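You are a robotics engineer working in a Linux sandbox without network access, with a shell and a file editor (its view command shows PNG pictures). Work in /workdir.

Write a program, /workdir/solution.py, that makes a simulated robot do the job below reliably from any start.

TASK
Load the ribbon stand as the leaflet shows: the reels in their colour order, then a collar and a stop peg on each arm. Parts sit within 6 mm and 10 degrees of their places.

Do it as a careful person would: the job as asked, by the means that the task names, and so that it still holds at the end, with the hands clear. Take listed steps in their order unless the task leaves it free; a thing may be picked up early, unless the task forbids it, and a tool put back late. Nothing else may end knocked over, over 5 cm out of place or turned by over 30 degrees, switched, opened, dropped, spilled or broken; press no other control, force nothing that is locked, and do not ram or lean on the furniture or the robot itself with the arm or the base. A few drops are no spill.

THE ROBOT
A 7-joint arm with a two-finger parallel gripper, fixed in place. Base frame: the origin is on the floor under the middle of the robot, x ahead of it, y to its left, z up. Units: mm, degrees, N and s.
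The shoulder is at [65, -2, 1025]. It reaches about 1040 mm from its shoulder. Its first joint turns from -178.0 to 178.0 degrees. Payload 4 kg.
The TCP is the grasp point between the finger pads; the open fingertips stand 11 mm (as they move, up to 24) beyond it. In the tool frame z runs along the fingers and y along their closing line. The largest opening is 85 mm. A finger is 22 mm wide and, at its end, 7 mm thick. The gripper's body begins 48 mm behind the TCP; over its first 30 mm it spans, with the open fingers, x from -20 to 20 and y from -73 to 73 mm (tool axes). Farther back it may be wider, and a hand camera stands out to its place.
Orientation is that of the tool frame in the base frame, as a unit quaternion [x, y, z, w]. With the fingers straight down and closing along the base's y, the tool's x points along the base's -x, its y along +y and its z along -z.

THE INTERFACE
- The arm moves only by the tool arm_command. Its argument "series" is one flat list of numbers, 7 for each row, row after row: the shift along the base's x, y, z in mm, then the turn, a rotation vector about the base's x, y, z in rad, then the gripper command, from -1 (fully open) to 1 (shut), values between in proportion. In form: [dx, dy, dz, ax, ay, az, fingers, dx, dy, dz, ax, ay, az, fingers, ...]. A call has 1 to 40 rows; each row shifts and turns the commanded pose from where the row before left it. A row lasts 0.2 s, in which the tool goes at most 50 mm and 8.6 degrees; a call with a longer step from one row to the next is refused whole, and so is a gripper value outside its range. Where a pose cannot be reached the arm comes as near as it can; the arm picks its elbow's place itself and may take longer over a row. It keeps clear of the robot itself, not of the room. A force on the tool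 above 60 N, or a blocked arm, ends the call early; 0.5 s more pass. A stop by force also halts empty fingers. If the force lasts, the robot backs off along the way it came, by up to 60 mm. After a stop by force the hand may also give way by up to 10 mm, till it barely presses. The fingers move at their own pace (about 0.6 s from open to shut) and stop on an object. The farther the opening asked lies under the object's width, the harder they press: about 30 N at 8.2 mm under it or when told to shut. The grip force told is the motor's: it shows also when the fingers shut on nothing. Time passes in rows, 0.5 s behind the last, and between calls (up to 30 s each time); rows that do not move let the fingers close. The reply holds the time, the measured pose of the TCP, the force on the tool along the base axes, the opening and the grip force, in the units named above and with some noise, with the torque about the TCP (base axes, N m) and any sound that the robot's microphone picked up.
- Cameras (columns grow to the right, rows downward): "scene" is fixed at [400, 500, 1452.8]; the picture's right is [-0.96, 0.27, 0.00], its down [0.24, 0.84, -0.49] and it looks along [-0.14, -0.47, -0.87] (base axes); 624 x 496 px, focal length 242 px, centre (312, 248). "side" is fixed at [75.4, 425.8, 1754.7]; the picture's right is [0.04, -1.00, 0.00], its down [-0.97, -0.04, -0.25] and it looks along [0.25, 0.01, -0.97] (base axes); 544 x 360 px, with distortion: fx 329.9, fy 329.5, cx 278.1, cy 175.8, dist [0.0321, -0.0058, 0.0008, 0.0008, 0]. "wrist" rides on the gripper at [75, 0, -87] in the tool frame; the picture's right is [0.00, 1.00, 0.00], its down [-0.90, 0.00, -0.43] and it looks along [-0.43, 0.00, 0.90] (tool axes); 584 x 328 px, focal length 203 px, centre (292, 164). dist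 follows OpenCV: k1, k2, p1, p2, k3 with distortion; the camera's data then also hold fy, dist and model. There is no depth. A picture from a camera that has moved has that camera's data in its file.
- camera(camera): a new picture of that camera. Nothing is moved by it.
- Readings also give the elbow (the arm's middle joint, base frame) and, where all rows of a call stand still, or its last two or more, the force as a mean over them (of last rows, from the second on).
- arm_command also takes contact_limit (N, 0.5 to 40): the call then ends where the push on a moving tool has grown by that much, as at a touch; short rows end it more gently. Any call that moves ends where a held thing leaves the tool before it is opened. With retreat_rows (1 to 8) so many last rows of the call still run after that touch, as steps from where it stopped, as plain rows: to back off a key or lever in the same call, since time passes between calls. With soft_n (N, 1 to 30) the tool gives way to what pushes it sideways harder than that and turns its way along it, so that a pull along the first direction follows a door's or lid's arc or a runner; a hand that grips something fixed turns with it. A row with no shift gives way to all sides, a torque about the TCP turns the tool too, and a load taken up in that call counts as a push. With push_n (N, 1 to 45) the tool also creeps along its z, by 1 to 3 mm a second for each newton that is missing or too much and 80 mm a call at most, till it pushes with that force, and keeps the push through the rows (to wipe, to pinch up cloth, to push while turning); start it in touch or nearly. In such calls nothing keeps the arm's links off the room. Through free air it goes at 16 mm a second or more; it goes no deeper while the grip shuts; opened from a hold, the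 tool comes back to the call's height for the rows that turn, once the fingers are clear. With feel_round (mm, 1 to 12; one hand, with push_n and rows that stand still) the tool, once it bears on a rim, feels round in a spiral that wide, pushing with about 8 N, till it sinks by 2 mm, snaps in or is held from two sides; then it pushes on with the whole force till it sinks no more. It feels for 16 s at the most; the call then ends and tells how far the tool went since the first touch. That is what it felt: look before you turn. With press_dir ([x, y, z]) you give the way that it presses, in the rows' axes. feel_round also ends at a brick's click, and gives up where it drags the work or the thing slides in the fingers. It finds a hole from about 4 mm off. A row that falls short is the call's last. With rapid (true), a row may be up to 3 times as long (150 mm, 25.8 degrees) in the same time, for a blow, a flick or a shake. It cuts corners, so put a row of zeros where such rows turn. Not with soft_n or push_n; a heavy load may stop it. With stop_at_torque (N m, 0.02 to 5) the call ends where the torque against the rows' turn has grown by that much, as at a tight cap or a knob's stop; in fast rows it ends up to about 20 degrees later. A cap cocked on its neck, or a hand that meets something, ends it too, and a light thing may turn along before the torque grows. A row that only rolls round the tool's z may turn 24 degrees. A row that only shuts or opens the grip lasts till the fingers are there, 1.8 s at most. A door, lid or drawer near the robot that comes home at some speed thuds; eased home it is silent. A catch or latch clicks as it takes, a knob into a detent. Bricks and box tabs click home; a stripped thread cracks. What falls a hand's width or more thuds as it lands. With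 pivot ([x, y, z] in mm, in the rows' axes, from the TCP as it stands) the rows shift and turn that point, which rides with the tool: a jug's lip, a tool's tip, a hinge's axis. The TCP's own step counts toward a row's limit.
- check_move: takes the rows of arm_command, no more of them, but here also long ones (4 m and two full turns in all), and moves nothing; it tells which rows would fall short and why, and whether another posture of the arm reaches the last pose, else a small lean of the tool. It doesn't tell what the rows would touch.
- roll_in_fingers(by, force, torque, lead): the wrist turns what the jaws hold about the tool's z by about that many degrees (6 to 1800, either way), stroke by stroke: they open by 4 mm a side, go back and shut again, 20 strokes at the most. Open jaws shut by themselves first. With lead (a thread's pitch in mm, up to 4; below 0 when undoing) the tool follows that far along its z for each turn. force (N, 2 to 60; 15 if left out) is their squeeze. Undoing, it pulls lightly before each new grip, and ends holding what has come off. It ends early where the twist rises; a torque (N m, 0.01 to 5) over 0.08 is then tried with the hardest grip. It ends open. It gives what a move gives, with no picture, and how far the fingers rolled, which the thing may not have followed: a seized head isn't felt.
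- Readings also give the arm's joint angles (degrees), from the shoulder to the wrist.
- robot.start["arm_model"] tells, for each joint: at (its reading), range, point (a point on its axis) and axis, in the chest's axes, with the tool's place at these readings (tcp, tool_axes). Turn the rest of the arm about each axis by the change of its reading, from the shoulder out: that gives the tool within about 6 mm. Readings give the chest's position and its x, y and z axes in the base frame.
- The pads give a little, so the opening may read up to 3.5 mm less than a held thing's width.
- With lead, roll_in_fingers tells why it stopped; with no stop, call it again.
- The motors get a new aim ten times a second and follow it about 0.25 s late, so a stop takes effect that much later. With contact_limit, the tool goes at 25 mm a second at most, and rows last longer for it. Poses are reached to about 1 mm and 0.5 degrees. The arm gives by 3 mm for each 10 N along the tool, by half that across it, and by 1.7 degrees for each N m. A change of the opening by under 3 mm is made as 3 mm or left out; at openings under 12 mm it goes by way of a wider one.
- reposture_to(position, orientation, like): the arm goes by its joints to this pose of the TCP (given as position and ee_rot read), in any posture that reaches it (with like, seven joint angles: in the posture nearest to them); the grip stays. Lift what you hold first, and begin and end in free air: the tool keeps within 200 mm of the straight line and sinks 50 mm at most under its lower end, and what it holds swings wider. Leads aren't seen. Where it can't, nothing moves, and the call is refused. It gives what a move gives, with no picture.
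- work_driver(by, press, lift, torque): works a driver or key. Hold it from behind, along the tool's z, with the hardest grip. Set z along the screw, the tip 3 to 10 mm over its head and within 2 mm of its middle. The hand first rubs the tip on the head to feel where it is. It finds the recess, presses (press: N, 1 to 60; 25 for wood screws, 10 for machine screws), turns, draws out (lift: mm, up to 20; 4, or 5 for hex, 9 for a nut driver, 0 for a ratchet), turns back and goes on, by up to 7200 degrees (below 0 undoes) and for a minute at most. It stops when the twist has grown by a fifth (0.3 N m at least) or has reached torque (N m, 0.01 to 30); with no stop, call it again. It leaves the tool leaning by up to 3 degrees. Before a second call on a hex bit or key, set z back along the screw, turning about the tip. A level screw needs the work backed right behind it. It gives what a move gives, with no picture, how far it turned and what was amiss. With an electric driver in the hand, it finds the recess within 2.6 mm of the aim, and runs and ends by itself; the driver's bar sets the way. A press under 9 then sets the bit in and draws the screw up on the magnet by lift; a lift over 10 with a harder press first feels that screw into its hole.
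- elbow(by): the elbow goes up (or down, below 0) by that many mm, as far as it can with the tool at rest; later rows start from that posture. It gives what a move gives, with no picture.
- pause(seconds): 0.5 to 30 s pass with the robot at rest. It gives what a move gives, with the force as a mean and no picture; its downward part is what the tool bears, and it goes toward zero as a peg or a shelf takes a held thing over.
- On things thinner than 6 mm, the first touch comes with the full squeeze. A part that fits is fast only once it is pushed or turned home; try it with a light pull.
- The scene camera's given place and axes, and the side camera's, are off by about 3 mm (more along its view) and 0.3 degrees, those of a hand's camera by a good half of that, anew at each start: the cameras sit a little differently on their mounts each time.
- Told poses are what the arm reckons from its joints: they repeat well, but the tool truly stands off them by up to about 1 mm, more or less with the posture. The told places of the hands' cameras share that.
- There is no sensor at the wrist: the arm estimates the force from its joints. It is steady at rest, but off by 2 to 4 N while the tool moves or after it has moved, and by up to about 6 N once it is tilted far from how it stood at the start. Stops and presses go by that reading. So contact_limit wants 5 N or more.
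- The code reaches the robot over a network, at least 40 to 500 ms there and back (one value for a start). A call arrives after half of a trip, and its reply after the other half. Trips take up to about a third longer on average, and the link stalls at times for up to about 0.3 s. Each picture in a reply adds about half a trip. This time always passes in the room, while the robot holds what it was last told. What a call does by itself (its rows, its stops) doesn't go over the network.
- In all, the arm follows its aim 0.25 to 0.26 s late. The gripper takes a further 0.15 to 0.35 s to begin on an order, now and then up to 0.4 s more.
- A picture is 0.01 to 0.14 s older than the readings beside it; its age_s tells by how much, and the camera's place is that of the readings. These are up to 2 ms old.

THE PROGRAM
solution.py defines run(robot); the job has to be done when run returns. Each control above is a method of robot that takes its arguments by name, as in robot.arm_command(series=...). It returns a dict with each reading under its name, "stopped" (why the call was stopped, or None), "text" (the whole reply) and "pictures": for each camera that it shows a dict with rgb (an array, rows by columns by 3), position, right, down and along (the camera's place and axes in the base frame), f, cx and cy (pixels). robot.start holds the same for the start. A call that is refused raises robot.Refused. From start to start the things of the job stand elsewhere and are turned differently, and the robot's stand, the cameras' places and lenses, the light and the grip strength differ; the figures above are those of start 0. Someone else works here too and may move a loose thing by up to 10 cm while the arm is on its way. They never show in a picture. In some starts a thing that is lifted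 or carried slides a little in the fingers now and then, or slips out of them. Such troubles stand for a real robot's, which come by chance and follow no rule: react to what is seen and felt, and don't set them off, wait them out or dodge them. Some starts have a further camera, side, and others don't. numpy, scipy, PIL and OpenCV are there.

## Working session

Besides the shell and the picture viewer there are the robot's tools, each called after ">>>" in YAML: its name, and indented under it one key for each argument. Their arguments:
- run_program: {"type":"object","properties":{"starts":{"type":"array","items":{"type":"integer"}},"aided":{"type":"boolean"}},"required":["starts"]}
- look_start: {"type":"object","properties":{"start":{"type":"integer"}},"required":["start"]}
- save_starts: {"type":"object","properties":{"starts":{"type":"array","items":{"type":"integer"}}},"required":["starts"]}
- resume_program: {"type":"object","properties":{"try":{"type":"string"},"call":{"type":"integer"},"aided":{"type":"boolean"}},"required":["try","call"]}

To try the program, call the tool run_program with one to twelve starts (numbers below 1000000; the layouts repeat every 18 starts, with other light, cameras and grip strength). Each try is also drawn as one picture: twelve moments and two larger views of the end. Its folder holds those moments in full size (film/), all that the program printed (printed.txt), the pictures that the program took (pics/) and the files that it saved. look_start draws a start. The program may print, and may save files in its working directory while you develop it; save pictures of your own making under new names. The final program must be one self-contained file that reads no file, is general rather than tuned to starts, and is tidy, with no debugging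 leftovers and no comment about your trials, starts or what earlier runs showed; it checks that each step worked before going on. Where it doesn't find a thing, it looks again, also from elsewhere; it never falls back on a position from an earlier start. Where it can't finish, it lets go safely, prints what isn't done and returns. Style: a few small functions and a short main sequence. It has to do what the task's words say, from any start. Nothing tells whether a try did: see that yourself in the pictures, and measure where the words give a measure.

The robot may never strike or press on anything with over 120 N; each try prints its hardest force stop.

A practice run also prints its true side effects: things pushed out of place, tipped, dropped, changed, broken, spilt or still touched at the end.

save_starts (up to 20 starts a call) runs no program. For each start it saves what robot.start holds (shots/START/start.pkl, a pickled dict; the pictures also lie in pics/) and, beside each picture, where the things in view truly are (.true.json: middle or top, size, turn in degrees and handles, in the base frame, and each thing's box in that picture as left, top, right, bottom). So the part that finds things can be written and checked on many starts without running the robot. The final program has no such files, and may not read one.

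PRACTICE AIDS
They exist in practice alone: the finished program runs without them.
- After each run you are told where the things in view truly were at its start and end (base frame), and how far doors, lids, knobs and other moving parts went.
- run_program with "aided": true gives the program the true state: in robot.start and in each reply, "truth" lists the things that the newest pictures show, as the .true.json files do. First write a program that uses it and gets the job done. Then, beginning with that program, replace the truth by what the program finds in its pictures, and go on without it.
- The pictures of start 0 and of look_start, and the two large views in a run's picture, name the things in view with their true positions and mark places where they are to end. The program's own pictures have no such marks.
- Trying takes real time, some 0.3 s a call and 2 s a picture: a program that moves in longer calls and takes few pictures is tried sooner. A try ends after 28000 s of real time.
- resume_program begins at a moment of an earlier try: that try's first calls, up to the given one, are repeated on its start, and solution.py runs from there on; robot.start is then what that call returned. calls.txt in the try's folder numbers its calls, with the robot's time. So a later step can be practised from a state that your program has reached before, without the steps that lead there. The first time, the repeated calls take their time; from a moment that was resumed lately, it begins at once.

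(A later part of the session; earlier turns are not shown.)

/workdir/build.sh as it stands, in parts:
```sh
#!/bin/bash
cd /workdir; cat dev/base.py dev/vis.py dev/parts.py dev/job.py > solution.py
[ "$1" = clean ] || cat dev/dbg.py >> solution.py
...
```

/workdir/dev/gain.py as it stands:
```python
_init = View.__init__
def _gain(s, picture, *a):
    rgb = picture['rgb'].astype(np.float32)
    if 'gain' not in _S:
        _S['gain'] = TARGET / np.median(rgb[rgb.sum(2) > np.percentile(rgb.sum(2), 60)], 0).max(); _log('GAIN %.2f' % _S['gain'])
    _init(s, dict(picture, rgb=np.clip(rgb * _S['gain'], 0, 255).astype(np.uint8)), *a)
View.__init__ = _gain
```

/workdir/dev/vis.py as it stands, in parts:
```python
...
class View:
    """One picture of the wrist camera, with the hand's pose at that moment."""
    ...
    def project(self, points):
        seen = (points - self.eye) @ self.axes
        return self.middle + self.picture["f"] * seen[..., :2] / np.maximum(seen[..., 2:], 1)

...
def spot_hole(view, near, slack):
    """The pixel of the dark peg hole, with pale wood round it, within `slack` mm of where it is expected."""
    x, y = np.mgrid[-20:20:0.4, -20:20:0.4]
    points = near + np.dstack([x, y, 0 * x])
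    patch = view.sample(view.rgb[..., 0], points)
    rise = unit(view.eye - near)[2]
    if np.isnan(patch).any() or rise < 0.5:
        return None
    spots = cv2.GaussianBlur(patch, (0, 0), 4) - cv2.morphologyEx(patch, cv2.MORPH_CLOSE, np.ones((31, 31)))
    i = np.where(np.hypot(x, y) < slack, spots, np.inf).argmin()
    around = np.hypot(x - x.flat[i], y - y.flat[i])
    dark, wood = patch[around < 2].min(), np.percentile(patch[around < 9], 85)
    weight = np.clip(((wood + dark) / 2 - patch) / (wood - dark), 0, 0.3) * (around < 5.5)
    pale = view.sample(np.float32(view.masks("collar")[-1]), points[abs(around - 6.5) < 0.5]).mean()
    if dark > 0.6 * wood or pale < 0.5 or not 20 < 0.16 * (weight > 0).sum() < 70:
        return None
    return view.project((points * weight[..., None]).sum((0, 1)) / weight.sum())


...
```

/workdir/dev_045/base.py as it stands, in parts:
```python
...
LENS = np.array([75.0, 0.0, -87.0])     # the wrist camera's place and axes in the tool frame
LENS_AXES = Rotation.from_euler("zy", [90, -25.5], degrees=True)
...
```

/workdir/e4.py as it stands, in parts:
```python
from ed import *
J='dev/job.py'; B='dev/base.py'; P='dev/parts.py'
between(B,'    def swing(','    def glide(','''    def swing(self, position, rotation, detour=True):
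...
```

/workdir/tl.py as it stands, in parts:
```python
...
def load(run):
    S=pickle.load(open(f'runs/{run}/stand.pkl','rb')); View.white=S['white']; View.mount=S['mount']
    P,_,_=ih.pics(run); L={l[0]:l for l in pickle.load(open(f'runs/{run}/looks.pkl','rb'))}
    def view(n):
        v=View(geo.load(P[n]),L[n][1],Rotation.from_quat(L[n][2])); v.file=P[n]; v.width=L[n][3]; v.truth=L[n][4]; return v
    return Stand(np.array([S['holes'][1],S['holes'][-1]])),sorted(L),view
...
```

```bash
cd /workdir && cat dev/job.py
```

```text
# ---- Moving parts about ----

SAFE, CARRY = 215.0, 118.0                      # heights over the stand and over the rack
HIGH_LANE, LOW_LANE = -110.0, (-95.0, 62.0)     # ways between the two: how far ahead, and how high the low one is
GENTLE = 9.0                                    # mm a row with a part in the hand
BOARD = 4.5                                     # thickness of the rack's board
OPENINGS = {"peg": 26, "collar": 66}
# The loaded stand and the rack's block as boxes: ahead, half length, half depth, bottom, top.
BOXES = np.array([(0, 45, 60, 0, 16), (0, 65, 11, 0, 16), (0, 15, 30, 0, 138), (0, 107, 29, 79, 137),
                  (0, 136, 8, 102, 140), (-189, 40, 16, 0, 30)], float)
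# Cost and pitch for taking a ring that lies flat. Taken aslant, it can be stood on its edge with the opposite slant.
FLAT_GRASPS = [(0, -45), (1, 45), (2, 35), (3, -55), (8, 0), (9, -20), (9, 20)]


def fingertips(opening):
    """How far the fingertips stand beyond the TCP."""
    return np.interp(opening, [14, 30, 56, 70, OPEN], [24, 23.4, 19, 16, 11])


def raised(stand, position, height=SAFE):
    return np.append(position[:2], max(position[2], stand.table + height))


def reachable(arm, stand, position, rotation):
    return all(arm.posture(p, rotation) is not None for p in (position, raised(stand, position)))


def travel(arm, stand, position, rotation):
    """Slowly up and away from the leaflet, quickly across, and slowly in again."""
    def passage(point):
        over = raised(stand, point)
        return [point, over, over - stand.ahead * max(0, stand.local(point)[1] - 20)]

    for point in passage(arm.position)[1:]:
        arm.approach(point, arm.rotation)
    arm.swing(passage(position)[2], rotation)
    for point in passage(position)[1::-1]:
        arm.approach(point, rotation)


def carry(arm, stand, view, position, rotation):
    """Takes what is held out to a lane in front of the stand, along it while the hand turns, and on to the position.

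    A ring stays low where that is clear, so that it could not fall far. Where no lane will do, it goes over the top.
    """
    def through(lane, height, limit):
        def clear(*pose):
            return hazard(stand, view, *pose, arm.state["width"]) < limit

        here, there = stand.local(arm.position), stand.local(position)
        legs = [(np.clip(here[0], -200, 200), lane, arm.rotation, GENTLE),
                (np.clip(there[0], -200, 200), lane, rotation, 2 * GENTLE), (*there[:2], rotation, GENTLE)]
        in_front = here[1] < (15 if abs(here[0]) > ROD_END + 40 else -45)
        return in_front and all(arm.glide(stand.at(left, ahead, height), turned, step, clear)
                                for left, ahead, turned, step in legs)

    if arm.held.kind == "peg" or not through(*LOW_LANE, 20):
        arm.approach(raised(stand, arm.position, CARRY), arm.rotation)
        if not through(HIGH_LANE, max(CARRY, stand.local(position)[2]), np.inf):
            travel(arm, stand, position, rotation)
    arm.move(position, rotation, step=GENTLE)


def hazard(stand, view, position, rotation, opening):
    """A penalty for a pose in which the hand, as a set of balls, comes near anything, there or on its way in."""
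    half, tip = opening / 2, fingertips(opening)
    finger = [(-7, half + 4, tip - 4, 4), (7, half + 4, tip - 4, 4), (0, half + 6, -10, 12), (0, half + 10, -32, 12)]
    finger += [(x, y, z - back, 24) for x, y, z in ((0, half + 8, -60), (75, 25, -92)) for back in (0, 45, 90)]
    body = [(0, 0, -105, 46), (0, 0, -170, 55), (0, 0, -240, 60), (0, 0, -310, 80)]
    balls = np.vstack([finger, np.multiply(finger, [1, -1, 1, 1]), body])
    centres, radii = position + rotation.apply(balls[:, :3]), balls[:, 3]
    left, ahead, height = stand.local(centres).T
    beyond = [[abs(left) - a, abs(ahead - middle) - b, np.maximum(low - height, height - high)]
              for middle, a, b, low, high in BOXES]
    boxes = np.linalg.norm(np.maximum(beyond, 0), axis=1)
    rings = [ring.distance(centres) for ring in view.rings]
    gaps = np.vstack([*boxes, *rings, np.where(radii > 12, height, np.inf)]) - radii
    towards_leaflet = max(0, (ahead + radii - 0.35 * height - 50).max())
    shadows = (centres - np.outer(height - 15, UP))[:, None] + (radii[:, None, None] + 3) * DISC[::13]
    clutter = (view.sample(view.hsv[1], shadows) > 0.25).mean(1) @ np.clip(1 - (height - radii) / 50, 0, 1)
    return (np.maximum(0, np.minimum(radii, 10) - gaps) ** 2).sum() / 4 + 10 * clutter + towards_leaflet / 2


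def approachable(arm, stand, position, rotation):
    return all(reachable(arm, stand, position - rotation.apply([0, 0, gap]), rotation) for gap in (0, 150))


def usable(arm, stand, view, poses, opening, limit):
    """Of (cost, position, rotation), the poses in reach that stay under the limit with all penalties, best first."""
    def total(cost, position, rotation):
        failed = sum(penalty for p, r, penalty in arm.blocked
                     if np.linalg.norm((position - p)[:2]) < 200 and turn_between(rotation, r) < 22)
        leaning_back = max(0, -rotation.apply(UP) @ stand.ahead - 0.3)
        return cost + failed + 20 * leaning_back + hazard(stand, view, position, rotation, opening)

    ranked = sorted(((total(*pose), *pose[1:]) for pose in poses), key=lambda pose: pose[0])
    return (pose for cost, *pose in ranked if cost < limit and approachable(arm, stand, *pose))


def best_pose(arm, stand, view, poses, opening):
    for pose in usable(arm, stand, view, poses, opening, 300):
        return pose
    raise Retry("out of reach")


def low_grasp(point, height, heading, pitch, roll, opening):
    """The pose that puts the fingers' lowest edge at that height under a point."""
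    rotation = attitude(heading, pitch, roll)
    nip = rotation.apply([11 * np.clip(pitch / 30, -1, 1), 0, fingertips(opening)])
    return np.append(point[:2], height + abs(np.sin(np.radians(roll))) * (opening / 2 + 7)) - nip, rotation


def grasps(stand, part, side):
    """The ways to take a part, as (cost, position, rotation). Those over 5 may only serve to lay it down better."""
    along, upright = bearing(part.axis), abs(part.axis[2]) > 0.7
    if part.kind == "peg" and upright:
        for heading, (cost, pitch) in product(range(0, 360, 15), ((0, 45), (7, -45))):
            rotation = attitude(heading, pitch)
            yield cost + side * level(heading) @ stand.left, part.centre - rotation.apply([0, 0, 17]), rotation
    elif part.kind == "peg":
        yield 0, *low_grasp(part.centre, stand.table + 1.5, along + 180, -45, 0, 14)
        holds = [(0, 0), (0, 10), (0, -10), (1, 0)]
        for (shaft, roll), flip, yaw, pitch in product(holds, (0, 180), (0, 25, -25, 45, -45), (0, 20, -20, 35, 45)):
            cost = 7 + 4 * shaft + abs(yaw) / 5 + abs(pitch) / 10 + abs(roll) / 3
            point = part.centre + 25 * shaft * part.axis
            yield cost, *low_grasp(point, stand.table + 1.5, along + flip + yaw, pitch, roll, OPENINGS["peg"])
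    elif upright:
        for heading, (cost, pitch) in product(range(0, 360, 15), FLAT_GRASPS):
            yield cost, *low_grasp(part.centre, stand.table + 2.5, heading, pitch, 0, 2 * part.radius)
    else:
        for flip, pitch, roll in product((0, 180), (0, 15, 30, -30, 45, -45), (0, 15, -15)):
            rotation = attitude(along + flip, pitch, roll)
            cost = abs(pitch) / 4 + abs(roll) / 5 + side * level(along + flip) @ stand.left
            yield cost, part.centre - rotation.apply([-6 if part.kind == "collar" else 0, 0, 7]), rotation
        for across, yaw, pitch in product((90, -90), (0, 25, -25), (0, 20, -20, 35, -35, -50)):
            rotation = attitude(along + across + yaw, pitch)
            yield 14 + abs(yaw) / 3 + abs(pitch) / 10, part.centre - rotation.apply([0, 0, 10]), rotation


def close_in(arm, stand, view, part, side, opening):
    """Nears the part in two stages and looks at each, as it may have been moved. Gives the part and its grasp."""
    def likely(parts):
        worst = 0.95 if part.kind in ("collar", "peg") else 2
        return [p for p in parts if p.misfit < worst and np.linalg.norm(p.centre - part.centre) < 150]

    view.rings = [ring for ring in view.rings if np.linalg.norm(ring.centre - part.centre) > part.radius]
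    position, rotation = best_pose(arm, stand, view, grasps(stand, part, side), opening)
    gap = 150
    for _ in range(6):
        stand_off = position - rotation.apply([0, 0, gap])
        if gap == 150:
            travel(arm, stand, stand_off, rotation)
        else:
            arm.approach(stand_off, rotation)
        seen = likely(spot(arm.look(), stand, part.kind)) or likely([part])
        if not seen:
            return None
        part, before = min(seen, key=lambda p: p.misfit + np.linalg.norm(p.centre - part.centre) / 150), position
        poses = [(cost - 4 * (turn_between(r, rotation) < 12), p, r) for cost, p, r in grasps(stand, part, side)]
        position, rotation = best_pose(arm, stand, view, poses, opening)
        steady = np.linalg.norm(position - before) < 20 and turn_between(rotation, arm.rotation) < 25
        if steady and gap < 150:
            arm.approach(position - rotation.apply([0, 0, gap]), rotation)
            return part, position, rotation
        gap = 70 if steady else 150
    return None


def grasp(arm, part, position, rotation, opening):
    """Goes down round the part, feeling for the table by a peg that lies on it, and shuts the fingers.

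    After a failure it makes do with a shallower hold, as a peg may lie on the rack's board, between the chocks.
    """
    arm.grip(opening)
    feels_table = part.kind == "peg" and not part.axis[2]
    arm.move(position + rotation.apply([0, 0, 4.5 * feels_table]), rotation, step=5, touch=9)
    if np.linalg.norm(arm.position - position) > (5.5 if part.kind == "peg" and not arm.blocked else 12):
        arm.give_up(position, rotation, "the fingers met something")
    if feels_table:
        corners = rotation.apply([(x, y, fingertips(opening)) for x in (-11, 11) for y in (-20, 20)])
        part.centre[2] = min(arm.position[2] + corners[:, 2].min() + part.radius, part.centre[2] + BOARD)
        arm.move(arm.position + UP, step=5)
    arm.grip(0)
    held = part.gripped(arm.position, arm.rotation)
    if not held.fits(arm.state["width"]):
        arm.give_up(position, rotation, f"the fingers missed the {part.kind}", 5)
    arm.held = held


def pick(arm, stand, view, kind, side):
    """Takes a loose part of that kind, the one most on that side first, and draws it clear of table and stand."""
    opening = OPENINGS.get(kind, OPEN)
    arm.grip(max(opening, 50))
    for part in sorted(spot(view, stand, kind), key=lambda p: p.misfit - side * stand.local(p.centre)[0] / 500)[:3]:
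        if found := close_in(arm, stand, view, part, side, opening):
            break
    else:
        raise Retry(f"no {kind} in sight")
    grasp(arm, *found, opening)
    way_out = [arm.position - arm.rotation.apply([0, 0, gap]) for gap in range(10, 151, 20)]
    outside = (point for point in way_out if any(abs(stand.local(point)[:2]) > [ROD_END + 60, 80]))
    arm.approach(next(outside, way_out[-1]), arm.rotation)
    check_grip(arm)


def check_grip(arm):
    if not arm.held.fits(arm.state["width"]):
        raise Retry(f"the {arm.held.kind} has slipped")


def handy(arm, stand, view, part, side):
    """Whether a loose part, even if it turns a little, has a grasp from which it can go straight to its place."""
    axes = Rotation.from_rotvec(np.outer([-10, 10], UP), degrees=True).apply(part.axis)
    direct = ([way for way in grasps(stand, Part(part.kind, part.centre, axis), side) if way[0] < 5] for axis in axes)
    return all(any(usable(arm, stand, view, poses, OPENINGS.get(part.kind, OPEN), 6)) for poses in direct)


def set_down(arm, stand, view, side):
    """Lays what is held on a bare patch of the table where it is handy; a ring on its edge if the grasp allows."""
    held, poses = arm.held, []
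    pitch, height = (held.pitch, held.radius) if abs(held.pitch) < 60 else (held.pitch % 180 - 90, held.half)
    for left, ahead in product(range(-260, 261, 40), (-90, -65, -35)):
        saturation, value = (view.sample(channel, stand.at(left, ahead, 5) + 43 * DISC) for channel in view.hsv[1:])
        cover = 1 - np.mean((saturation < 0.2) & (value > 0.6 * view.bright))
        for heading in range(0, 360, 15):
            rotation = attitude(heading, pitch)
            axis = rotation.apply(held.axis)
            liking = axis @ unit(stand.ahead - side * stand.left) if held.kind == "peg" else abs(axis @ stand.left)
            cost = 100 * cover + abs(left - side * 180) / 50 - 3 * liking + turn_between(rotation, arm.rotation) / 120
            poses.append((cost, stand.at(left, ahead, height) - rotation.apply(held.centre), rotation))
    opening = arm.state["width"] + 14
    free = usable(arm, stand, view, poses, opening, 30)
    good = (pose for pose in free if handy(arm, stand, view, held.placed(*pose), side))
    position, rotation = next(good, None) or best_pose(arm, stand, view, poses, opening)
    carry(arm, stand, view, position + UP * 30, rotation)
    let_go(arm, 50)


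def release(arm, by, aside=0.0):
    """Opens shut fingers by that much, steps aside and backs off."""
    if arm.opening == 0:
        arm.grip(min(OPEN, arm.state["width"] + by))
    arm.held = None
    arm.move(arm.position + aside)
    arm.back_off(60)


def let_go(arm, depth):
    """Lowers what is held till it rests on something, and opens. It feels twice, as one touch may be a false alarm."""
    for _ in range(2):
        arm.move(arm.position - UP * depth, step=4, touch=7)
    release(arm, 14)


# ---- The steps ----

LOOKOUTS = [(0, -220), (-170, -200), (170, -200), (0, -120), (-280, -100), (280, -100), (-200, 20), (200, 20)]
# Where a peg's tip tries for its hole, along and across the hand's heading.
POKES = [(0, 0), (1.6, 0), (-1.6, 0), (0.8, 1.4), (-0.8, -1.4), (0.8, -1.4), (-0.8, 1.4), (3.2, 0), (-3.2, 0)]


def along_rod(arm, stand, side):
    """The attitude for working along an arm, with a held ring in line, leaning to the robot as the reach asks."""
    pitch = arm.held.pitch if arm.held else 0
    if arm.held and (arm.held.axis[1] or not -15 < pitch < 22):
        raise Retry(f"the {arm.held.kind} needs another grasp")
    for lean in (15, 25, 35, 45):
        rotation = attitude(bearing(-side * stand.left), pitch, side * lean)
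        if all(reachable(arm, stand, stand.at(side * left, 0, CARRY), rotation) for left in (20, 220)):
            return rotation
    raise Retry("out of reach")


def thread(arm, stand, view, side, seat):
    """Slides the held ring along an arm till its inner face is about `seat` mm from the post's middle."""
    def aim(left):
        return stand.at(side * (left + arm.held.half), 0, ROD_HEIGHT) - rotation.apply(arm.held.centre)

    def gap():
        return side * (arm.position - aim(seat)) @ stand.left

    rotation = along_rod(arm, stand, side)
    carry(arm, stand, view, aim(ROD_END + 45), rotation)
    for _ in range(3):
        check_grip(arm)
        arm.held = find_face(arm.look(), arm.held)
        rotation = along_rod(arm, stand, side)
        arm.settle(aim(ROD_END + 6), rotation, 0.7)
        arm.move(aim(seat - 3), rotation, step=5, touch=10)
        check_grip(arm)
        if gap() > 12:
            arm.feel_round(-side * stand.left, 4)
            arm.move(arm.position - side * (gap() + 3) * stand.left, step=5, touch=10)
            check_grip(arm)
        if gap() < 12:
            return release(arm, 18, side * 7 * stand.left)
        arm.move(arm.position + side * (ROD_END + 45 - seat - gap()) * stand.left, step=10)
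    raise Retry(f"the {arm.held.kind} did not go on")


def overlook(arm, stand, attempt):
    """A picture of the whole work place with its loose rings, from another spot for each attempt."""
    rotation = attitude(bearing(-stand.ahead), -25)
    travel(arm, stand, stand.at(*LOOKOUTS[attempt % len(LOOKOUTS)], 470) - rotation.apply(LENS), rotation)
    arm.grip(OPEN)
    view = arm.look()
    view.rings = [ring for kind in RINGS for ring in spot(view, stand, kind)]
    return view


def on_rod(view, stand, kind, side, seat):
    """Whether a ring of that kind is seen round the arm, from its seat outwards."""
    axis = np.array([stand.at(side * left, 0, ROD_HEIGHT) for left in np.arange(seat, ROD_END - 2)])
    across = np.arange(-15, 16)[:, None, None] * unit(np.cross(view.eye - axis, stand.left))
    mask = np.float32(view.masks(kind)[-1])
    return (view.sample(mask, axis + across).mean(0) > 0.8).sum() >= 6


def load_ring(arm, stand, view, kind, side, seat):
    """Threads a ring on unless it is there already, and looks that it has stayed on."""
    if on_rod(view, stand, kind, side, seat) and on_rod(overlook(arm, stand, 3), stand, kind, side, seat):
        return
    pick(arm, stand, view, kind, side)
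    thread(arm, stand, view, side, seat)
    view = overlook(arm, stand, 0)
    if not on_rod(view, stand, kind, side, seat) and any(ring.kind == kind for ring in view.rings):
        raise Retry(f"the {kind} is not on its arm")


def snug_up(arm, stand, side, seat):
    """Pushes an arm's rings against the post with the fingers astride the rod, and checks that they end at `seat`."""
    def aim(left):
        return stand.at(side * (left + 11), 0, ROD_HEIGHT) - rotation.apply([0, 0, 14])

    rotation = along_rod(arm, stand, side)
    travel(arm, stand, aim(ROD_END + 25), rotation)
    arm.grip(25)
    arm.move(aim(seat - 6), rotation, step=4, touch=9)
    off = side * (arm.position - aim(seat)) @ stand.left
    arm.move(arm.position + side * 8 * stand.left)
    arm.back_off(60)
    if abs(off) > 3:
        raise Retry("the rings are not snug")


def facing_hole(stand, side):
    """The attitude for working at a peg hole."""
    return attitude(bearing(stand.ahead - side * stand.left), 45)


def insert(arm, stand, view, side):
    """Lowers the held peg into its hole, trying round about where it meets the rim, and lets it drop home."""
    rotation = facing_hole(stand, side)
    if rotation.apply(arm.held.axis)[2] > -0.99:
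        raise Retry("the peg needs another grasp")
    centred = stand.holes[side] - rotation.apply(arm.held.centre + 37 * arm.held.axis)
    along = unit(stand.ahead - side * stand.left)
    carry(arm, stand, view, centred + UP * 20, rotation)
    for poke in POKES:
        above = centred + poke[0] * along + poke[1] * np.cross(UP, along)
        check_grip(arm)
        arm.settle(above + UP * 7, rotation, 0.45)
        arm.move(above - UP * 16, rotation, step=1, touch=6)
        if arm.position[2] < above[2] - 11:
            return release(arm, 7)
        arm.move(np.append(arm.position[:2], above[2] + 9), step=10)
    arm.move(centred + UP * 40, step=10)
    raise Retry("the peg missed its hole")


def press_peg(arm, stand, side):
    """Feels for the peg's head with the shut fingers, and presses it home."""
    rotation = facing_hole(stand, side)
    home = stand.holes[side] + UP * 21 - rotation.apply([11, 0, fingertips(0)])
    travel(arm, stand, home + UP * 35, rotation)
    arm.grip(0)
    arm.move(home - UP * 6, rotation, step=2, touch=7)
    off = arm.position[2] - home[2]
    arm.move(home + UP * 35)
    if abs(off) > 3:
        raise Retry("the peg is not home")


def pegged(view, stand, side):
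    """Whether a dark grey head is seen over the hole, home or standing proud."""
    heads = stand.holes[side] + 8 * DISC[::7, None] + np.outer([16, 35], UP)
    saturation, value = (np.max([view.sample(channel, heads + rise * UP) for rise in (-4, 0, 4)], 0)
                         for channel in view.hsv[1:])
    return np.mean((saturation < 0.3) & (value < 0.55 * view.bright), 0).max() > 0.08


def load_peg(arm, stand, view, kind, side, seat):
    """Puts a peg in behind the rings unless it is there already, and feels that it is home."""
    if not pegged(view, stand, side):
        snug_up(arm, stand, side, seat)
        pick(arm, stand, view, kind, side)
        insert(arm, stand, view, side)
    press_peg(arm, stand, side)


def look_from(arm, eye, rotation):
    """A picture with the camera at that place, or None if the arm does not get there."""
    with suppress(Retry):
        arm.swing(eye - rotation.apply(LENS), rotation)
        arm.rest()
        return arm.look()


def find_rod(arm):
    """Looks round from above till two pictures agree on the rod's ends, left one first."""
    azimuths = sorted((-70, -35, 0, 35, 70), key=lambda a: abs(a - bearing(arm.position - arm.shoulder)))
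    for reach, azimuth in product((430, 540), azimuths):
        ends, eye = None, arm.shoulder + level(azimuth) * reach + UP * 205
        for _ in range(3):
            view = look_from(arm, eye, attitude(bearing(arm.shoulder - eye), -38))
            before, ends = ends, view and spot_rod(view)
            if ends is None:
                break
            middle = ends.mean(0)
            if before is not None and np.linalg.norm(middle - before.mean(0)) < 25:
                return ends if np.cross(middle - arm.shoulder, ends[0] - ends[1])[2] > 0 else ends[::-1]
            eye = middle - level(bearing(middle - arm.shoulder)) * 90 + UP * 330
    raise Retry("no stand in sight")


def sight_holes(arm, higher):
    """Sights both peg holes from the attitudes that the work will use."""
    ends = find_rod(arm)
    holes = ends.mean(0) + (ends - ends.mean(0)) * HOLE_AT / ROD_END + UP * HOLE_RISE
    sightings, offsets = [], ((130, 0, 200), (120, 60, 150), (140, -60, 140))
    for side, inserting, (back, across, up) in product((LEFT, RIGHT), (False, True), offsets):
        stand = Stand(holes)
        rotation = facing_hole(stand, side) if inserting else along_rod(arm, stand, side)
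        way = level(bearing(rotation.apply([-1, 0, 0])))
        eye = stand.holes[side] - way * back + np.cross(UP, way) * across + UP * (up + higher)
        if not inserting:
            eye += way * 50 - stand.ahead * 60 + UP * 40
        if view := look_from(arm, eye, rotation):
            pixels = [spot_hole(view, hole, 15 if len(sightings) < 3 else 5) for hole in holes]
            sightings += [(view, i, pixel) for i, pixel in enumerate(pixels) if pixel is not None]
            holes = adjust(holes, sightings)
    agreeing = [i for view, i, pixel in sightings if np.linalg.norm(view.place().project(holes[i]) - pixel) < 1.2]
    if min(agreeing.count(0), agreeing.count(1)) < 4:
        raise Retry("the peg holes are not seen")
    return Stand(holes)


def measure_stand(arm):
    for higher in (0, 25, 50):
        with suppress(Retry):
            return sight_holes(arm, higher)
    raise Retry("the stand is not found")


# ---- The job ----

ATTEMPTS = 24
# The leaflet's steps, each with its seat: how far from the post's middle the things before it on that arm reach.
STEPS = [
    (load_ring, "blue", RIGHT, 15), (load_ring, "red", LEFT, 15),
    (load_ring, "pink", RIGHT, 41), (load_ring, "yellow", LEFT, 41),
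    (load_ring, "purple", RIGHT, 67), (load_ring, "green", LEFT, 67),
    (load_ring, "collar", RIGHT, 93), (load_ring, "collar", LEFT, 93),
    (load_peg, "peg", RIGHT, 107), (load_peg, "peg", LEFT, 107),
]


def recover(arm, stand, view, side):
    """Gets the hand empty and clear. What it holds is laid in a handy place, or let down on the spot if it slips."""
    for attempt in range(4):
        with suppress(Retry):
            arm.rest()
            if not arm.held or arm.state["width"] < 2.5:
                return release(arm, 14)
            left, ahead, height = stand.local(arm.position + arm.rotation.apply(arm.held.centre))
            round_the_rod = abs(left) < ROD_END + arm.held.half and np.hypot(ahead, height - ROD_HEIGHT) < 12
            if attempt == 3 or round_the_rod or not arm.held.fits(arm.state["width"]):
                return let_go(arm, 120)
            return set_down(arm, stand, view, side)


def carry_out(arm, stand, action, kind, side, seat):
    """Tries a step till it has worked, each time from a new look."""
    view, arm.blocked = None, []
    for attempt in range(ATTEMPTS):
        try:
            view = overlook(arm, stand, attempt)
            return action(arm, stand, view, kind, side, seat)
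        except (Retry, arm.robot.Refused):
            recover(arm, stand, view, side)
            if attempt == ATTEMPTS - 1:
                raise


def run(robot):
    arm, steps = Arm(robot), list(STEPS)
    try:
        stand = measure_stand(arm)
        while steps:
            carry_out(arm, stand, *steps[0])
            steps.pop(0)
        overlook(arm, stand, 0)
    except (Retry, robot.Refused) as trouble:
        print("Stopped:", trouble)
    for _, kind, side, _ in steps:
        print("Not done:", kind, "on the", "left" if side == LEFT else "right", "arm")
```

```bash
cd /workdir && head -n 30 runs/050_start1001/log.txt | cut -c1-160; ls runs/050_start1001 runs/050_start1001/pics | head -50; cat show3.py
```

```text
[3 9s]    picture
[3 9s] GAIN 1.54
[3 9s] rod [520.7 363.4 842.5]
[6 12s]    picture
[6 12s] rod [521.7 364.9 842.7]
[9 18s]    picture
[9 18s]   adjust 0 [[438.53, 448.52, 849.52], [604.94, 281.19, 849.52]] rms 0.00
[12 21s]    picture
[12 21s]   adjust 0 [[438.53, 448.52, 849.52], [604.94, 281.19, 849.52]] rms 0.00
[15 24s]    picture
[15 24s]   adjust 0 [[438.53, 448.52, 849.52], [604.94, 281.19, 849.52]] rms 0.00
[18 29s]    picture
[18 29s]   adjust 0 [[438.53, 448.52, 849.52], [604.94, 281.19, 849.52]] rms 0.00
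[21 32s]    picture
[21 32s]   adjust 1 [[438.89, 449.78, 849.15], [604.49, 281.64, 849.15]] rms 0.00
[24 35s]    picture
[24 35s]   adjust 2 [[440.41, 449.02, 847.37], [605.62, 280.49, 847.37]] rms 0.03
[27 44s]    picture
[27 44s]   adjust 2 [[440.46, 449.01, 847.31], [605.65, 280.46, 847.31]] rms 0.03
[30 47s]    picture
[30 47s]   adjust 2 [[440.46, 449.01, 847.31], [605.65, 280.46, 847.31]] rms 0.03
[33 51s]    picture
[33 51s]   adjust 3 [[439.58, 449.37, 847.2], [606.16, 282.24, 847.22]] rms 0.02
[36 55s]    picture
[36 55s]   adjust 3 [[439.58, 449.36, 847.2], [606.16, 282.24, 847.22]] rms 0.02
[39 58s]    picture
[39 58s]   adjust 4 [[438.6, 449.89, 849.6], [604.4, 282.1, 849.39]] rms 0.06
[42 62s]    picture
[42 62s]   adjust 4 [[438.6, 449.9, 849.63], [604.37, 282.1, 849.42]] rms 0.06
[45 68s]    picture
runs/050_start1001:
calls.txt
film
film.png
log.txt
looks.pkl
pics
printed.txt
solution.py

runs/050_start1001/pics:
000_scene.json
000_scene.png
000_side.json
000_side.png
000_wrist.json
000_wrist.png
004_wrist.json
004_wrist.png
007_wrist.json
007_wrist.png
011_wrist.json
011_wrist.png
014_wrist.json
014_wrist.png
018_wrist.json
018_wrist.png
022_wrist.json
022_wrist.png
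025_wrist.json
025_wrist.png
029_wrist.json
029_wrist.png
033_wrist.json
033_wrist.png
036_wrist.json
036_wrist.png
040_wrist.json
040_wrist.png
044_wrist.json
044_wrist.png
047_wrist.json
047_wrist.png
051_wrist.json
051_wrist.png
055_wrist.json
055_wrist.png
058_wrist.json
058_wrist.png
062_wrist.json
# show3.py run picno ... : wrist pictures by file number
import sys,cv2,numpy as np
ims=[]
for a in sys.argv[2:]:
    im=cv2.imread(f'runs/{sys.argv[1]}/pics/{int(a):03d}_wrist.png'); cv2.putText(im,a,(4,16),0,0.6,(0,255,255)); ims.append(im)
if len(ims)%2: ims.append(ims[0]*0)
cv2.imwrite('v/a.png',np.vstack([np.hstack(ims[i:i+2]) for i in range(0,len(ims),2)]))
```

```bash
cd /workdir && cat > t58.py <<'E'
import cv2,numpy as np,json,glob,sys
import importlib.util
spec=importlib.util.spec_from_file_location('s','runs/050_start1001/solution.py'); s=importlib.util.module_from_spec(spec); spec.loader.exec_module(s)
fs=sorted(glob.glob('runs/050_start1001/pics/*_wrist.png'))[1:]
ims=[]
for f in fs[2:8]:
    rgb=cv2.imread(f)[...,::-1]
    g=np.clip(rgb*1.54,0,255).astype(np.uint8)
    ims.append(g[...,::-1])
cv2.imwrite('v/a.png',np.vstack([np.hstack(ims[i:i+2]) for i in range(0,6,2)]))
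print(open(fs[2].replace('.png','.json')).read()[:600])
E
python3 t58.py; cat dev/dbg.py | head -70
```

```text
{"position": [338.5, 463.9, 1088.9], "right": [0.6875, 0.6789, 0.2579], "down": [0.5567, -0.7208, 0.4131], "along": [0.4663, -0.1404, -0.8734], "f": 202.7, "cx": 292.0, "cy": 164.0, "age_s": 0.028}


# ---------------------------------------------------------------- development logging
import sys as _sys, time as _time, pickle as _pickle, traceback as _tb
np.set_printoptions(precision=1, suppress=True, linewidth=200)
_S = dict(f=None, n=0, truth=None, stand=None, arm=None, prev={})
def _log(*a):
    if _S['f'] is None: _S['f'] = open('log.txt', 'w')
    t = _S['arm'].state['t'] if _S['arm'] else 0
    print(f'[{_S["n"]} {t:.0f}s]', *a, file=_S['f'], flush=True)
def _true(kind):
    out = []
    for t in _S['truth'] or []:
        if {'peg': 'stop peg', 'collar': 'wooden collar'}.get(kind, 'narrow ribbon reel') == t['name']: out.append(t)
    return out
def _near(kind, p):
    T = _true(kind)
    return min(T, key=lambda t: np.linalg.norm(t['centre'] - p)) if T else None
class _Robot:
    def __init__(s, r): s.r = r; s.start = r.start; s.Refused = r.Refused
    def __getattr__(s, name):
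        def call(**kw):
            _S['n'] += 1
            try: out = getattr(s.r, name)(**kw)
            except s.Refused as e: _log('REFUSED', name, e); raise
            if name == 'camera':
                _S['truth'] = out.get('truth'); _log('   picture')
                for t in _S['truth'] or []:
                    k = (t['name'], tuple(t['centre']))
                    if k not in _S['prev'] and _S['stand'] and _S['prev'] and t['centre'][2] < 800 and any(w in t['name'] for w in ('reel', 'collar', 'peg')) and _S['arm'].opening > 0 \
                            and all(np.linalg.norm(np.subtract(c, t['centre'])) > 2.5 for n, c in _S['prev'] if n == t['name']):
                        _log('   NEW PLACE', t['name'], _S['stand'].local(np.array(t['centre'])), t['yaw'], t['tilt'])
                    _S['prev'][k] = 1
            else:
                extra = [x[:160] for x in out['text'].split('\n') if x.split(':')[0] not in out and x.strip()]
                if 'feel_round' in kw: _log('    FEEL', (out['stopped'] or '')[:70], _S['stand'].local(np.array(out['position'])) - _S['stand'].local(_S['arm'].position), out['ft_force'])
                elif out['stopped'] or extra: _log('   ', name, 'STOP' if out['stopped'] else '', (out['stopped'] or '').replace('the force on the tool changed by as much as was asked', 'touch').split(';')[0][:100], extra if not out['stopped'] else '', out['ft_force'], 'w', out['width'])
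                if out['elbow'][2] < 1100: _log('   LOW ELBOW', out['elbow'], out['joint angles'])
            return out
        return call
def _wrap(name, after=None, before=None):
    f = globals()[name]
    def g(*a, **k):
        if before: before(*a)
        r = f(*a, **k)
        if after: after(r, *a)
        return r
    globals()[name] = g
def _st(r, arm):
    _S['stand'] = r; _log('stand', r.holes[1].round(2).tolist(), r.holes[-1].round(2).tolist(), 'table %.2f' % r.table, 'mount', View.mount.round(2).tolist())
    _pickle.dump(dict(holes=r.holes, mount=View.mount, white=View.white), open('stand.pkl', 'wb'))
_wrap('measure_stand', _st, lambda arm: _S.update(arm=arm))
def _adj(r, holes, S):
    _S['res'] = [(i, np.round(v.place().project(r[i]) - p, 2).tolist()) for v, i, p in S]
    _log('  adjust', len(S), r.round(2).tolist(), 'rms %.2f' % np.sqrt(np.mean([np.square(e) for i, e in _S['res']] or [0])))
_wrap('adjust', _adj)
_wrap('spot_rod', lambda r, v: _log('rod', r if r is None else r.mean(0)))
def _sp(r, view, stand, kind):
    o = []
    if _sys._getframe(2).f_code.co_name in ('overlook', '<listcomp>'): return
    for p in r:
        t = _near(kind, p.centre); e = ''
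        if t:
            c = np.array(t['centre']) - (13 * level(t['yaw'] + 90) if kind == 'peg' else 0); e = f' err {stand.local(p.centre) - stand.local(c)}'
        o.append(f'{stand.local(p.centre)} ax {bearing(p.axis):.0f}/{p.axis[2]:.0f} m{p.misfit:.2f}{e}')
    _log('  spot', kind, 'eye %.0f' % stand.local(view.eye)[2], ' | '.join(o))
_wrap('spot', _sp)
def _tool(arm, kind):
    t = _near(kind, arm.position)
    return None if t is None else (arm.rotation.inv().apply(t['centre'] - arm.position), t['tilt'])
```

View /workdir/v/a.png

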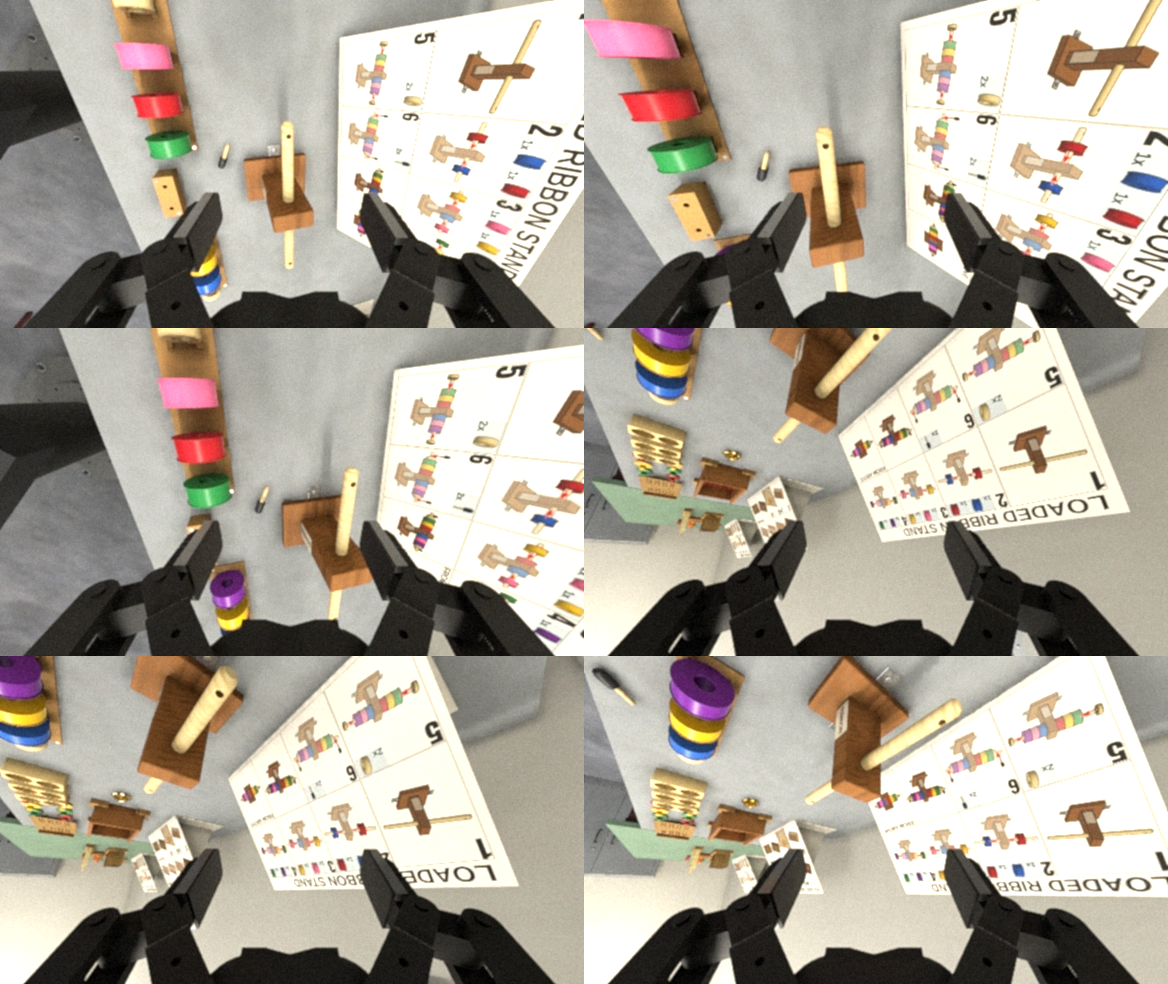

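```bash
cd /workdir && cat > t59.py <<'E'
import cv2,numpy as np,json,glob,sys,pickle
src=open('dev/base.py').read()+open('dev/vis.py').read()
src=src.replace("    if dark > 0.6 * wood or pale","    print('     dark/wood %.2f pale %.2f area %.0f'%(dark/wood,pale,0.16*(weight>0).sum()),end='')\n    if dark > 0.6 * wood or pale")
exec(src)
fs=sorted(glob.glob('runs/050_start1001/pics/*_wrist.png'))[1:]
holes=np.array([[438.6,449.9,849.6],[604.4,282.1,849.4]])
for gain in (1,1.3,1.54):
  View.white=None
  print('gain',gain)
  for k,f in enumerate(fs[:14]):
    rgb=cv2.imread(f)[...,::-1]
    j=json.load(open(f.replace('.png','.json')))
    axes=np.array([j['right'],j['down'],j['along']]).T
    rot=Rotation.from_matrix(axes)*LENS_AXES.inv(); pos=np.array(j['position'])-rot.apply(LENS)
    v=View(dict(j,rgb=np.clip(rgb*gain,0,255).astype(np.uint8)),pos,rot)
    if k<2: continue
    print(k,end=' ')
    for h in holes: print(' ->',spot_hole(v,h,10) is not None,end='')
    print()
E
python3 t59.py
```

```text
gain 1
2      dark/wood 0.30 pale 0.99 area 21 -> True     dark/wood 0.61 pale 0.99 area 29 -> False
3      dark/wood 0.25 pale 1.00 area 23 -> True     dark/wood 0.74 pale 0.00 area 55 -> False
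4      dark/wood 0.33 pale 0.92 area 24 -> True -> False
5  -> False     dark/wood 0.73 pale 1.00 area 38 -> False
6      dark/wood 0.20 pale 0.91 area 25 -> True -> False
7      dark/wood 0.48 pale 0.39 area 62 -> False -> False
8      dark/wood 0.66 pale 0.99 area 31 -> False     dark/wood 0.36 pale 1.00 area 22 -> True
9  -> False     dark/wood 0.30 pale 0.88 area 23 -> True
10  -> False     dark/wood 0.25 pale 1.00 area 23 -> True
11      dark/wood 0.77 pale 1.00 area 39 -> False -> False
12  -> False     dark/wood 0.28 pale 0.79 area 26 -> True
13  -> False     dark/wood 0.28 pale 0.87 area 23 -> True
gain 1.3
2      dark/wood 0.32 pale 1.00 area 19 -> False     dark/wood 0.61 pale 1.00 area 29 -> False
3      dark/wood 0.26 pale 1.00 area 21 -> True     dark/wood 0.74 pale 0.00 area 54 -> False
4      dark/wood 0.34 pale 0.93 area 20 -> True -> False
5  -> False     dark/wood 0.73 pale 1.00 area 37 -> False
6      dark/wood 0.20 pale 0.90 area 25 -> True -> False
7      dark/wood 0.47 pale 0.42 area 62 -> False -> False
8      dark/wood 0.72 pale 1.00 area 20 -> False     dark/wood 0.39 pale 1.00 area 19 -> False
9  -> False     dark/wood 0.33 pale 0.90 area 19 -> False
10  -> False     dark/wood 0.25 pale 1.00 area 23 -> True
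11      dark/wood 0.78 pale 1.00 area 39 -> False -> False
12  -> False     dark/wood 0.30 pale 0.84 area 24 -> True
13  -> False     dark/wood 0.29 pale 0.83 area 22 -> True
gain 1.54
2      dark/wood 0.35 pale 1.00 area 15 -> False     dark/wood 0.68 pale 1.00 area 16 -> False
3      dark/wood 0.29 pale 1.00 area 18 -> False     dark/wood 0.74 pale 0.00 area 59 -> False
4      dark/wood 0.38 pale 0.93 area 17 -> False -> False
5  -> False     dark/wood 0.76 pale 0.96 area 34 -> False
6      dark/wood 0.22 pale 0.85 area 23 -> True -> False
7      dark/wood 0.36 pale 0.81 area 32 -> True -> False
8      dark/wood 0.82 pale 1.00 area 17 -> False     dark/wood 0.45 pale 1.00 area 14 -> False
9  -> False     dark/wood 0.38 pale 0.79 area 14 -> False
10  -> False     dark/wood 0.27 pale 1.00 area 20 -> True
11      dark/wood 0.85 pale 1.00 area 17 -> False -> False
12  -> False     dark/wood 0.33 pale 0.85 area 21 -> True
13  -> False     dark/wood 0.33 pale 0.84 area 18 -> False
```

```bash
cd /workdir && ls -d runs/*/ | wc -l; ls runs/*/stand.pkl | wc -l; du -sh runs; cat > t60.py <<'E'
import cv2,numpy as np,json,glob,sys,pickle,os
src=open('dev/base.py').read()+open('dev/vis.py').read()
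src=src.replace("    if dark > 0.6 * wood or pale","    G['m']=(dark/wood,pale,0.16*(weight>0).sum())\n    if dark > 0.6 * wood or pale").replace("not 20 < 0.16","not 5 < 0.16")
G={}
exec(src)
rows=[]
seen=set()
for sp in sorted(glob.glob('runs/*/stand.pkl'))[::-1]:
    d=os.path.dirname(sp); st=d.split('_')[1]
    if st in seen or d.startswith('runs/050') or int(d[5:8])<14: continue
    fs=sorted(glob.glob(d+'/pics/*_wrist.png'))[1:15]
    if len(fs)<14: continue
    seen.add(st)
    S=pickle.load(open(sp,'rb')); View.mount=S['mount']
    for gain in (0,226):
        View.white=S['white']; g=None
        for k,f in enumerate(fs):
            rgb=cv2.imread(f)[...,::-1]
            if g is None:
                r=rgb.astype(np.float32); g=gain/np.median(r[r.sum(2)>np.percentile(r.sum(2),60)],0).max() if gain else 1
            if k<2: continue
            j=json.load(open(f.replace('.png','.json')))
            axes=np.array([j['right'],j['down'],j['along']]).T
            rot=Rotation.from_matrix(axes)*LENS_AXES.inv(); pos=np.array(j['position'])-rot.apply(LENS)
            v=View(dict(j,rgb=np.clip(rgb*g,0,255).astype(np.uint8)),pos,rot)
            for i,h in S['holes'].items():
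                p=spot_hole(v,h,15 if k<5 else 5)
                if p is not None: rows.append((st,gain,k,i,*G['m'],np.linalg.norm(p-v.project(h))))
pickle.dump(rows,open('v/holes.pkl','wb'))
print(len(seen))
for gain in (0,226):
    A=np.array([r[4:] for r in rows if r[1]==gain])
    print('gain',gain)
    for lo,hi in ((5,10),(10,13),(13,16),(16,20),(20,24),(24,30),(30,40),(40,70)):
        m=(A[:,2]>lo)&(A[:,2]<=hi)
        if m.any(): print(' area',lo,hi,'n',m.sum(),'err med %.2f p90 %.2f max %.2f'%(np.median(A[m,3]),np.percentile(A[m,3],90),A[m,3].max()),'n>1.2',(A[m,3]>1.2).sum())
E
time python3 t60.py
```

```text
203
121
4.7G	runs
88
gain 0
 area 16 20 n 8 err med 0.61 p90 0.99 max 1.16 n>1.2 0
 area 20 24 n 175 err med 0.85 p90 1.44 max 1.79 n>1.2 35
 area 24 30 n 665 err med 1.00 p90 1.79 max 3.40 n>1.2 236
 area 30 40 n 384 err med 1.15 p90 2.20 max 3.78 n>1.2 179
 area 40 70 n 31 err med 1.28 p90 5.19 max 7.38 n>1.2 17
gain 226
 area 10 13 n 8 err med 0.52 p90 1.10 max 1.11 n>1.2 0
 area 13 16 n 30 err med 0.90 p90 1.39 max 1.73 n>1.2 8
 area 16 20 n 156 err med 0.87 p90 1.46 max 1.79 n>1.2 32
 area 20 24 n 274 err med 0.94 p90 1.74 max 3.19 n>1.2 88
 area 24 30 n 394 err med 1.11 p90 2.03 max 3.43 n>1.2 173
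 area 30 40 n 141 err med 1.40 p90 2.49 max 4.60 n>1.2 83
 area 40 70 n 12 err med 1.62 p90 5.81 max 6.04 n>1.2 8
real	1m6.252s
user	1m3.243s
sys	0m1.579s
```

```bash
cd /workdir && sed -i 's/not 20 < 0.16 \* (weight > 0).sum() < 70/not 10 < 0.16 * (weight > 0).sum() < 70/' dev/vis.py && grep -n "0.16 \*" dev/vis.py && ./build.sh && echo "TARGET = 226" >> solution.py && cat dev/gain.py >> solution.py && python3 -c "import solution"; cat survey.py | head -60; cat expo.py
```

```text
123:    if dark > 0.6 * wood or pale < 0.5 or not 10 < 0.16 * (weight > 0).sum() < 70:
from tl import *
import os
rows=[]
for d in glob.glob('shots/*'):
    s=int(d.split('/')[1]); T,st=truth(s); c=geo.load(d+'/pics/000_wrist.png'); rgb=c['rgb'].astype(np.float32)
    def at(P):
        q=geo.proj(c,np.array(P)).astype(int); q=q[(q[:,0]>=0)&(q[:,0]<rgb.shape[1])&(q[:,1]>=0)&(q[:,1]<rgb.shape[0])]
        return rgb[q[:,1],q[:,0]]
    tb=at([st.at(l,a,0) for l in range(-260,261,10) for a in range(-110,-60,10)]); tb=tb[tb.sum(1)>np.percentile(tb.sum(1),50)]
    rod=at([st.at(sg*l,0,114) for l in range(30,105,3) for sg in (1,-1)])
    rod=rod[rod.sum(1)>=np.percentile(rod.sum(1),50)] if len(rod) else np.zeros((1,3))
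    t=np.median(tb,0); rows.append((s,t,np.median(rod,0),t[0]/t[1],t[2]/t[1]))
print(len(rows))
def show(key,name,n=5,m=3):
    R=sorted(rows,key=key); print(name)
    for r in R[:n]+R[len(R)-m:]: print('  ',r[0],r[1].astype(int),r[2].astype(int),'%.2f %.2f'%r[3:])
show(lambda r:-r[1].max(),'bright',8,3); show(lambda r:r[4]-r[3],'cast',3,3)
from tl import *
import os
rows=[]
for d in sorted(glob.glob('runs/0[234]*_start*')):
    f=sorted(glob.glob(d+'/pics/*_wrist.png'),key=lambda f:int(f.split('/')[-1].split('_')[0]))
    if len(f)<4 or any(d.endswith('start'+r[0]) for r in rows): continue
    rgb=geo.load(f[1])['rgb'].astype(np.float32)
    light=rgb[rgb.sum(2)>np.percentile(rgb.sum(2),60)]
    rows.append((d.split('start')[1],d[5:8],np.median(light,0),(rgb.min(2)>=250).mean()))
rows.sort(key=lambda r:-r[2].max())
print(len(rows))
for r in rows[:10]+rows[-5:]: print(*r[:3],'%.3f'%r[3])
```

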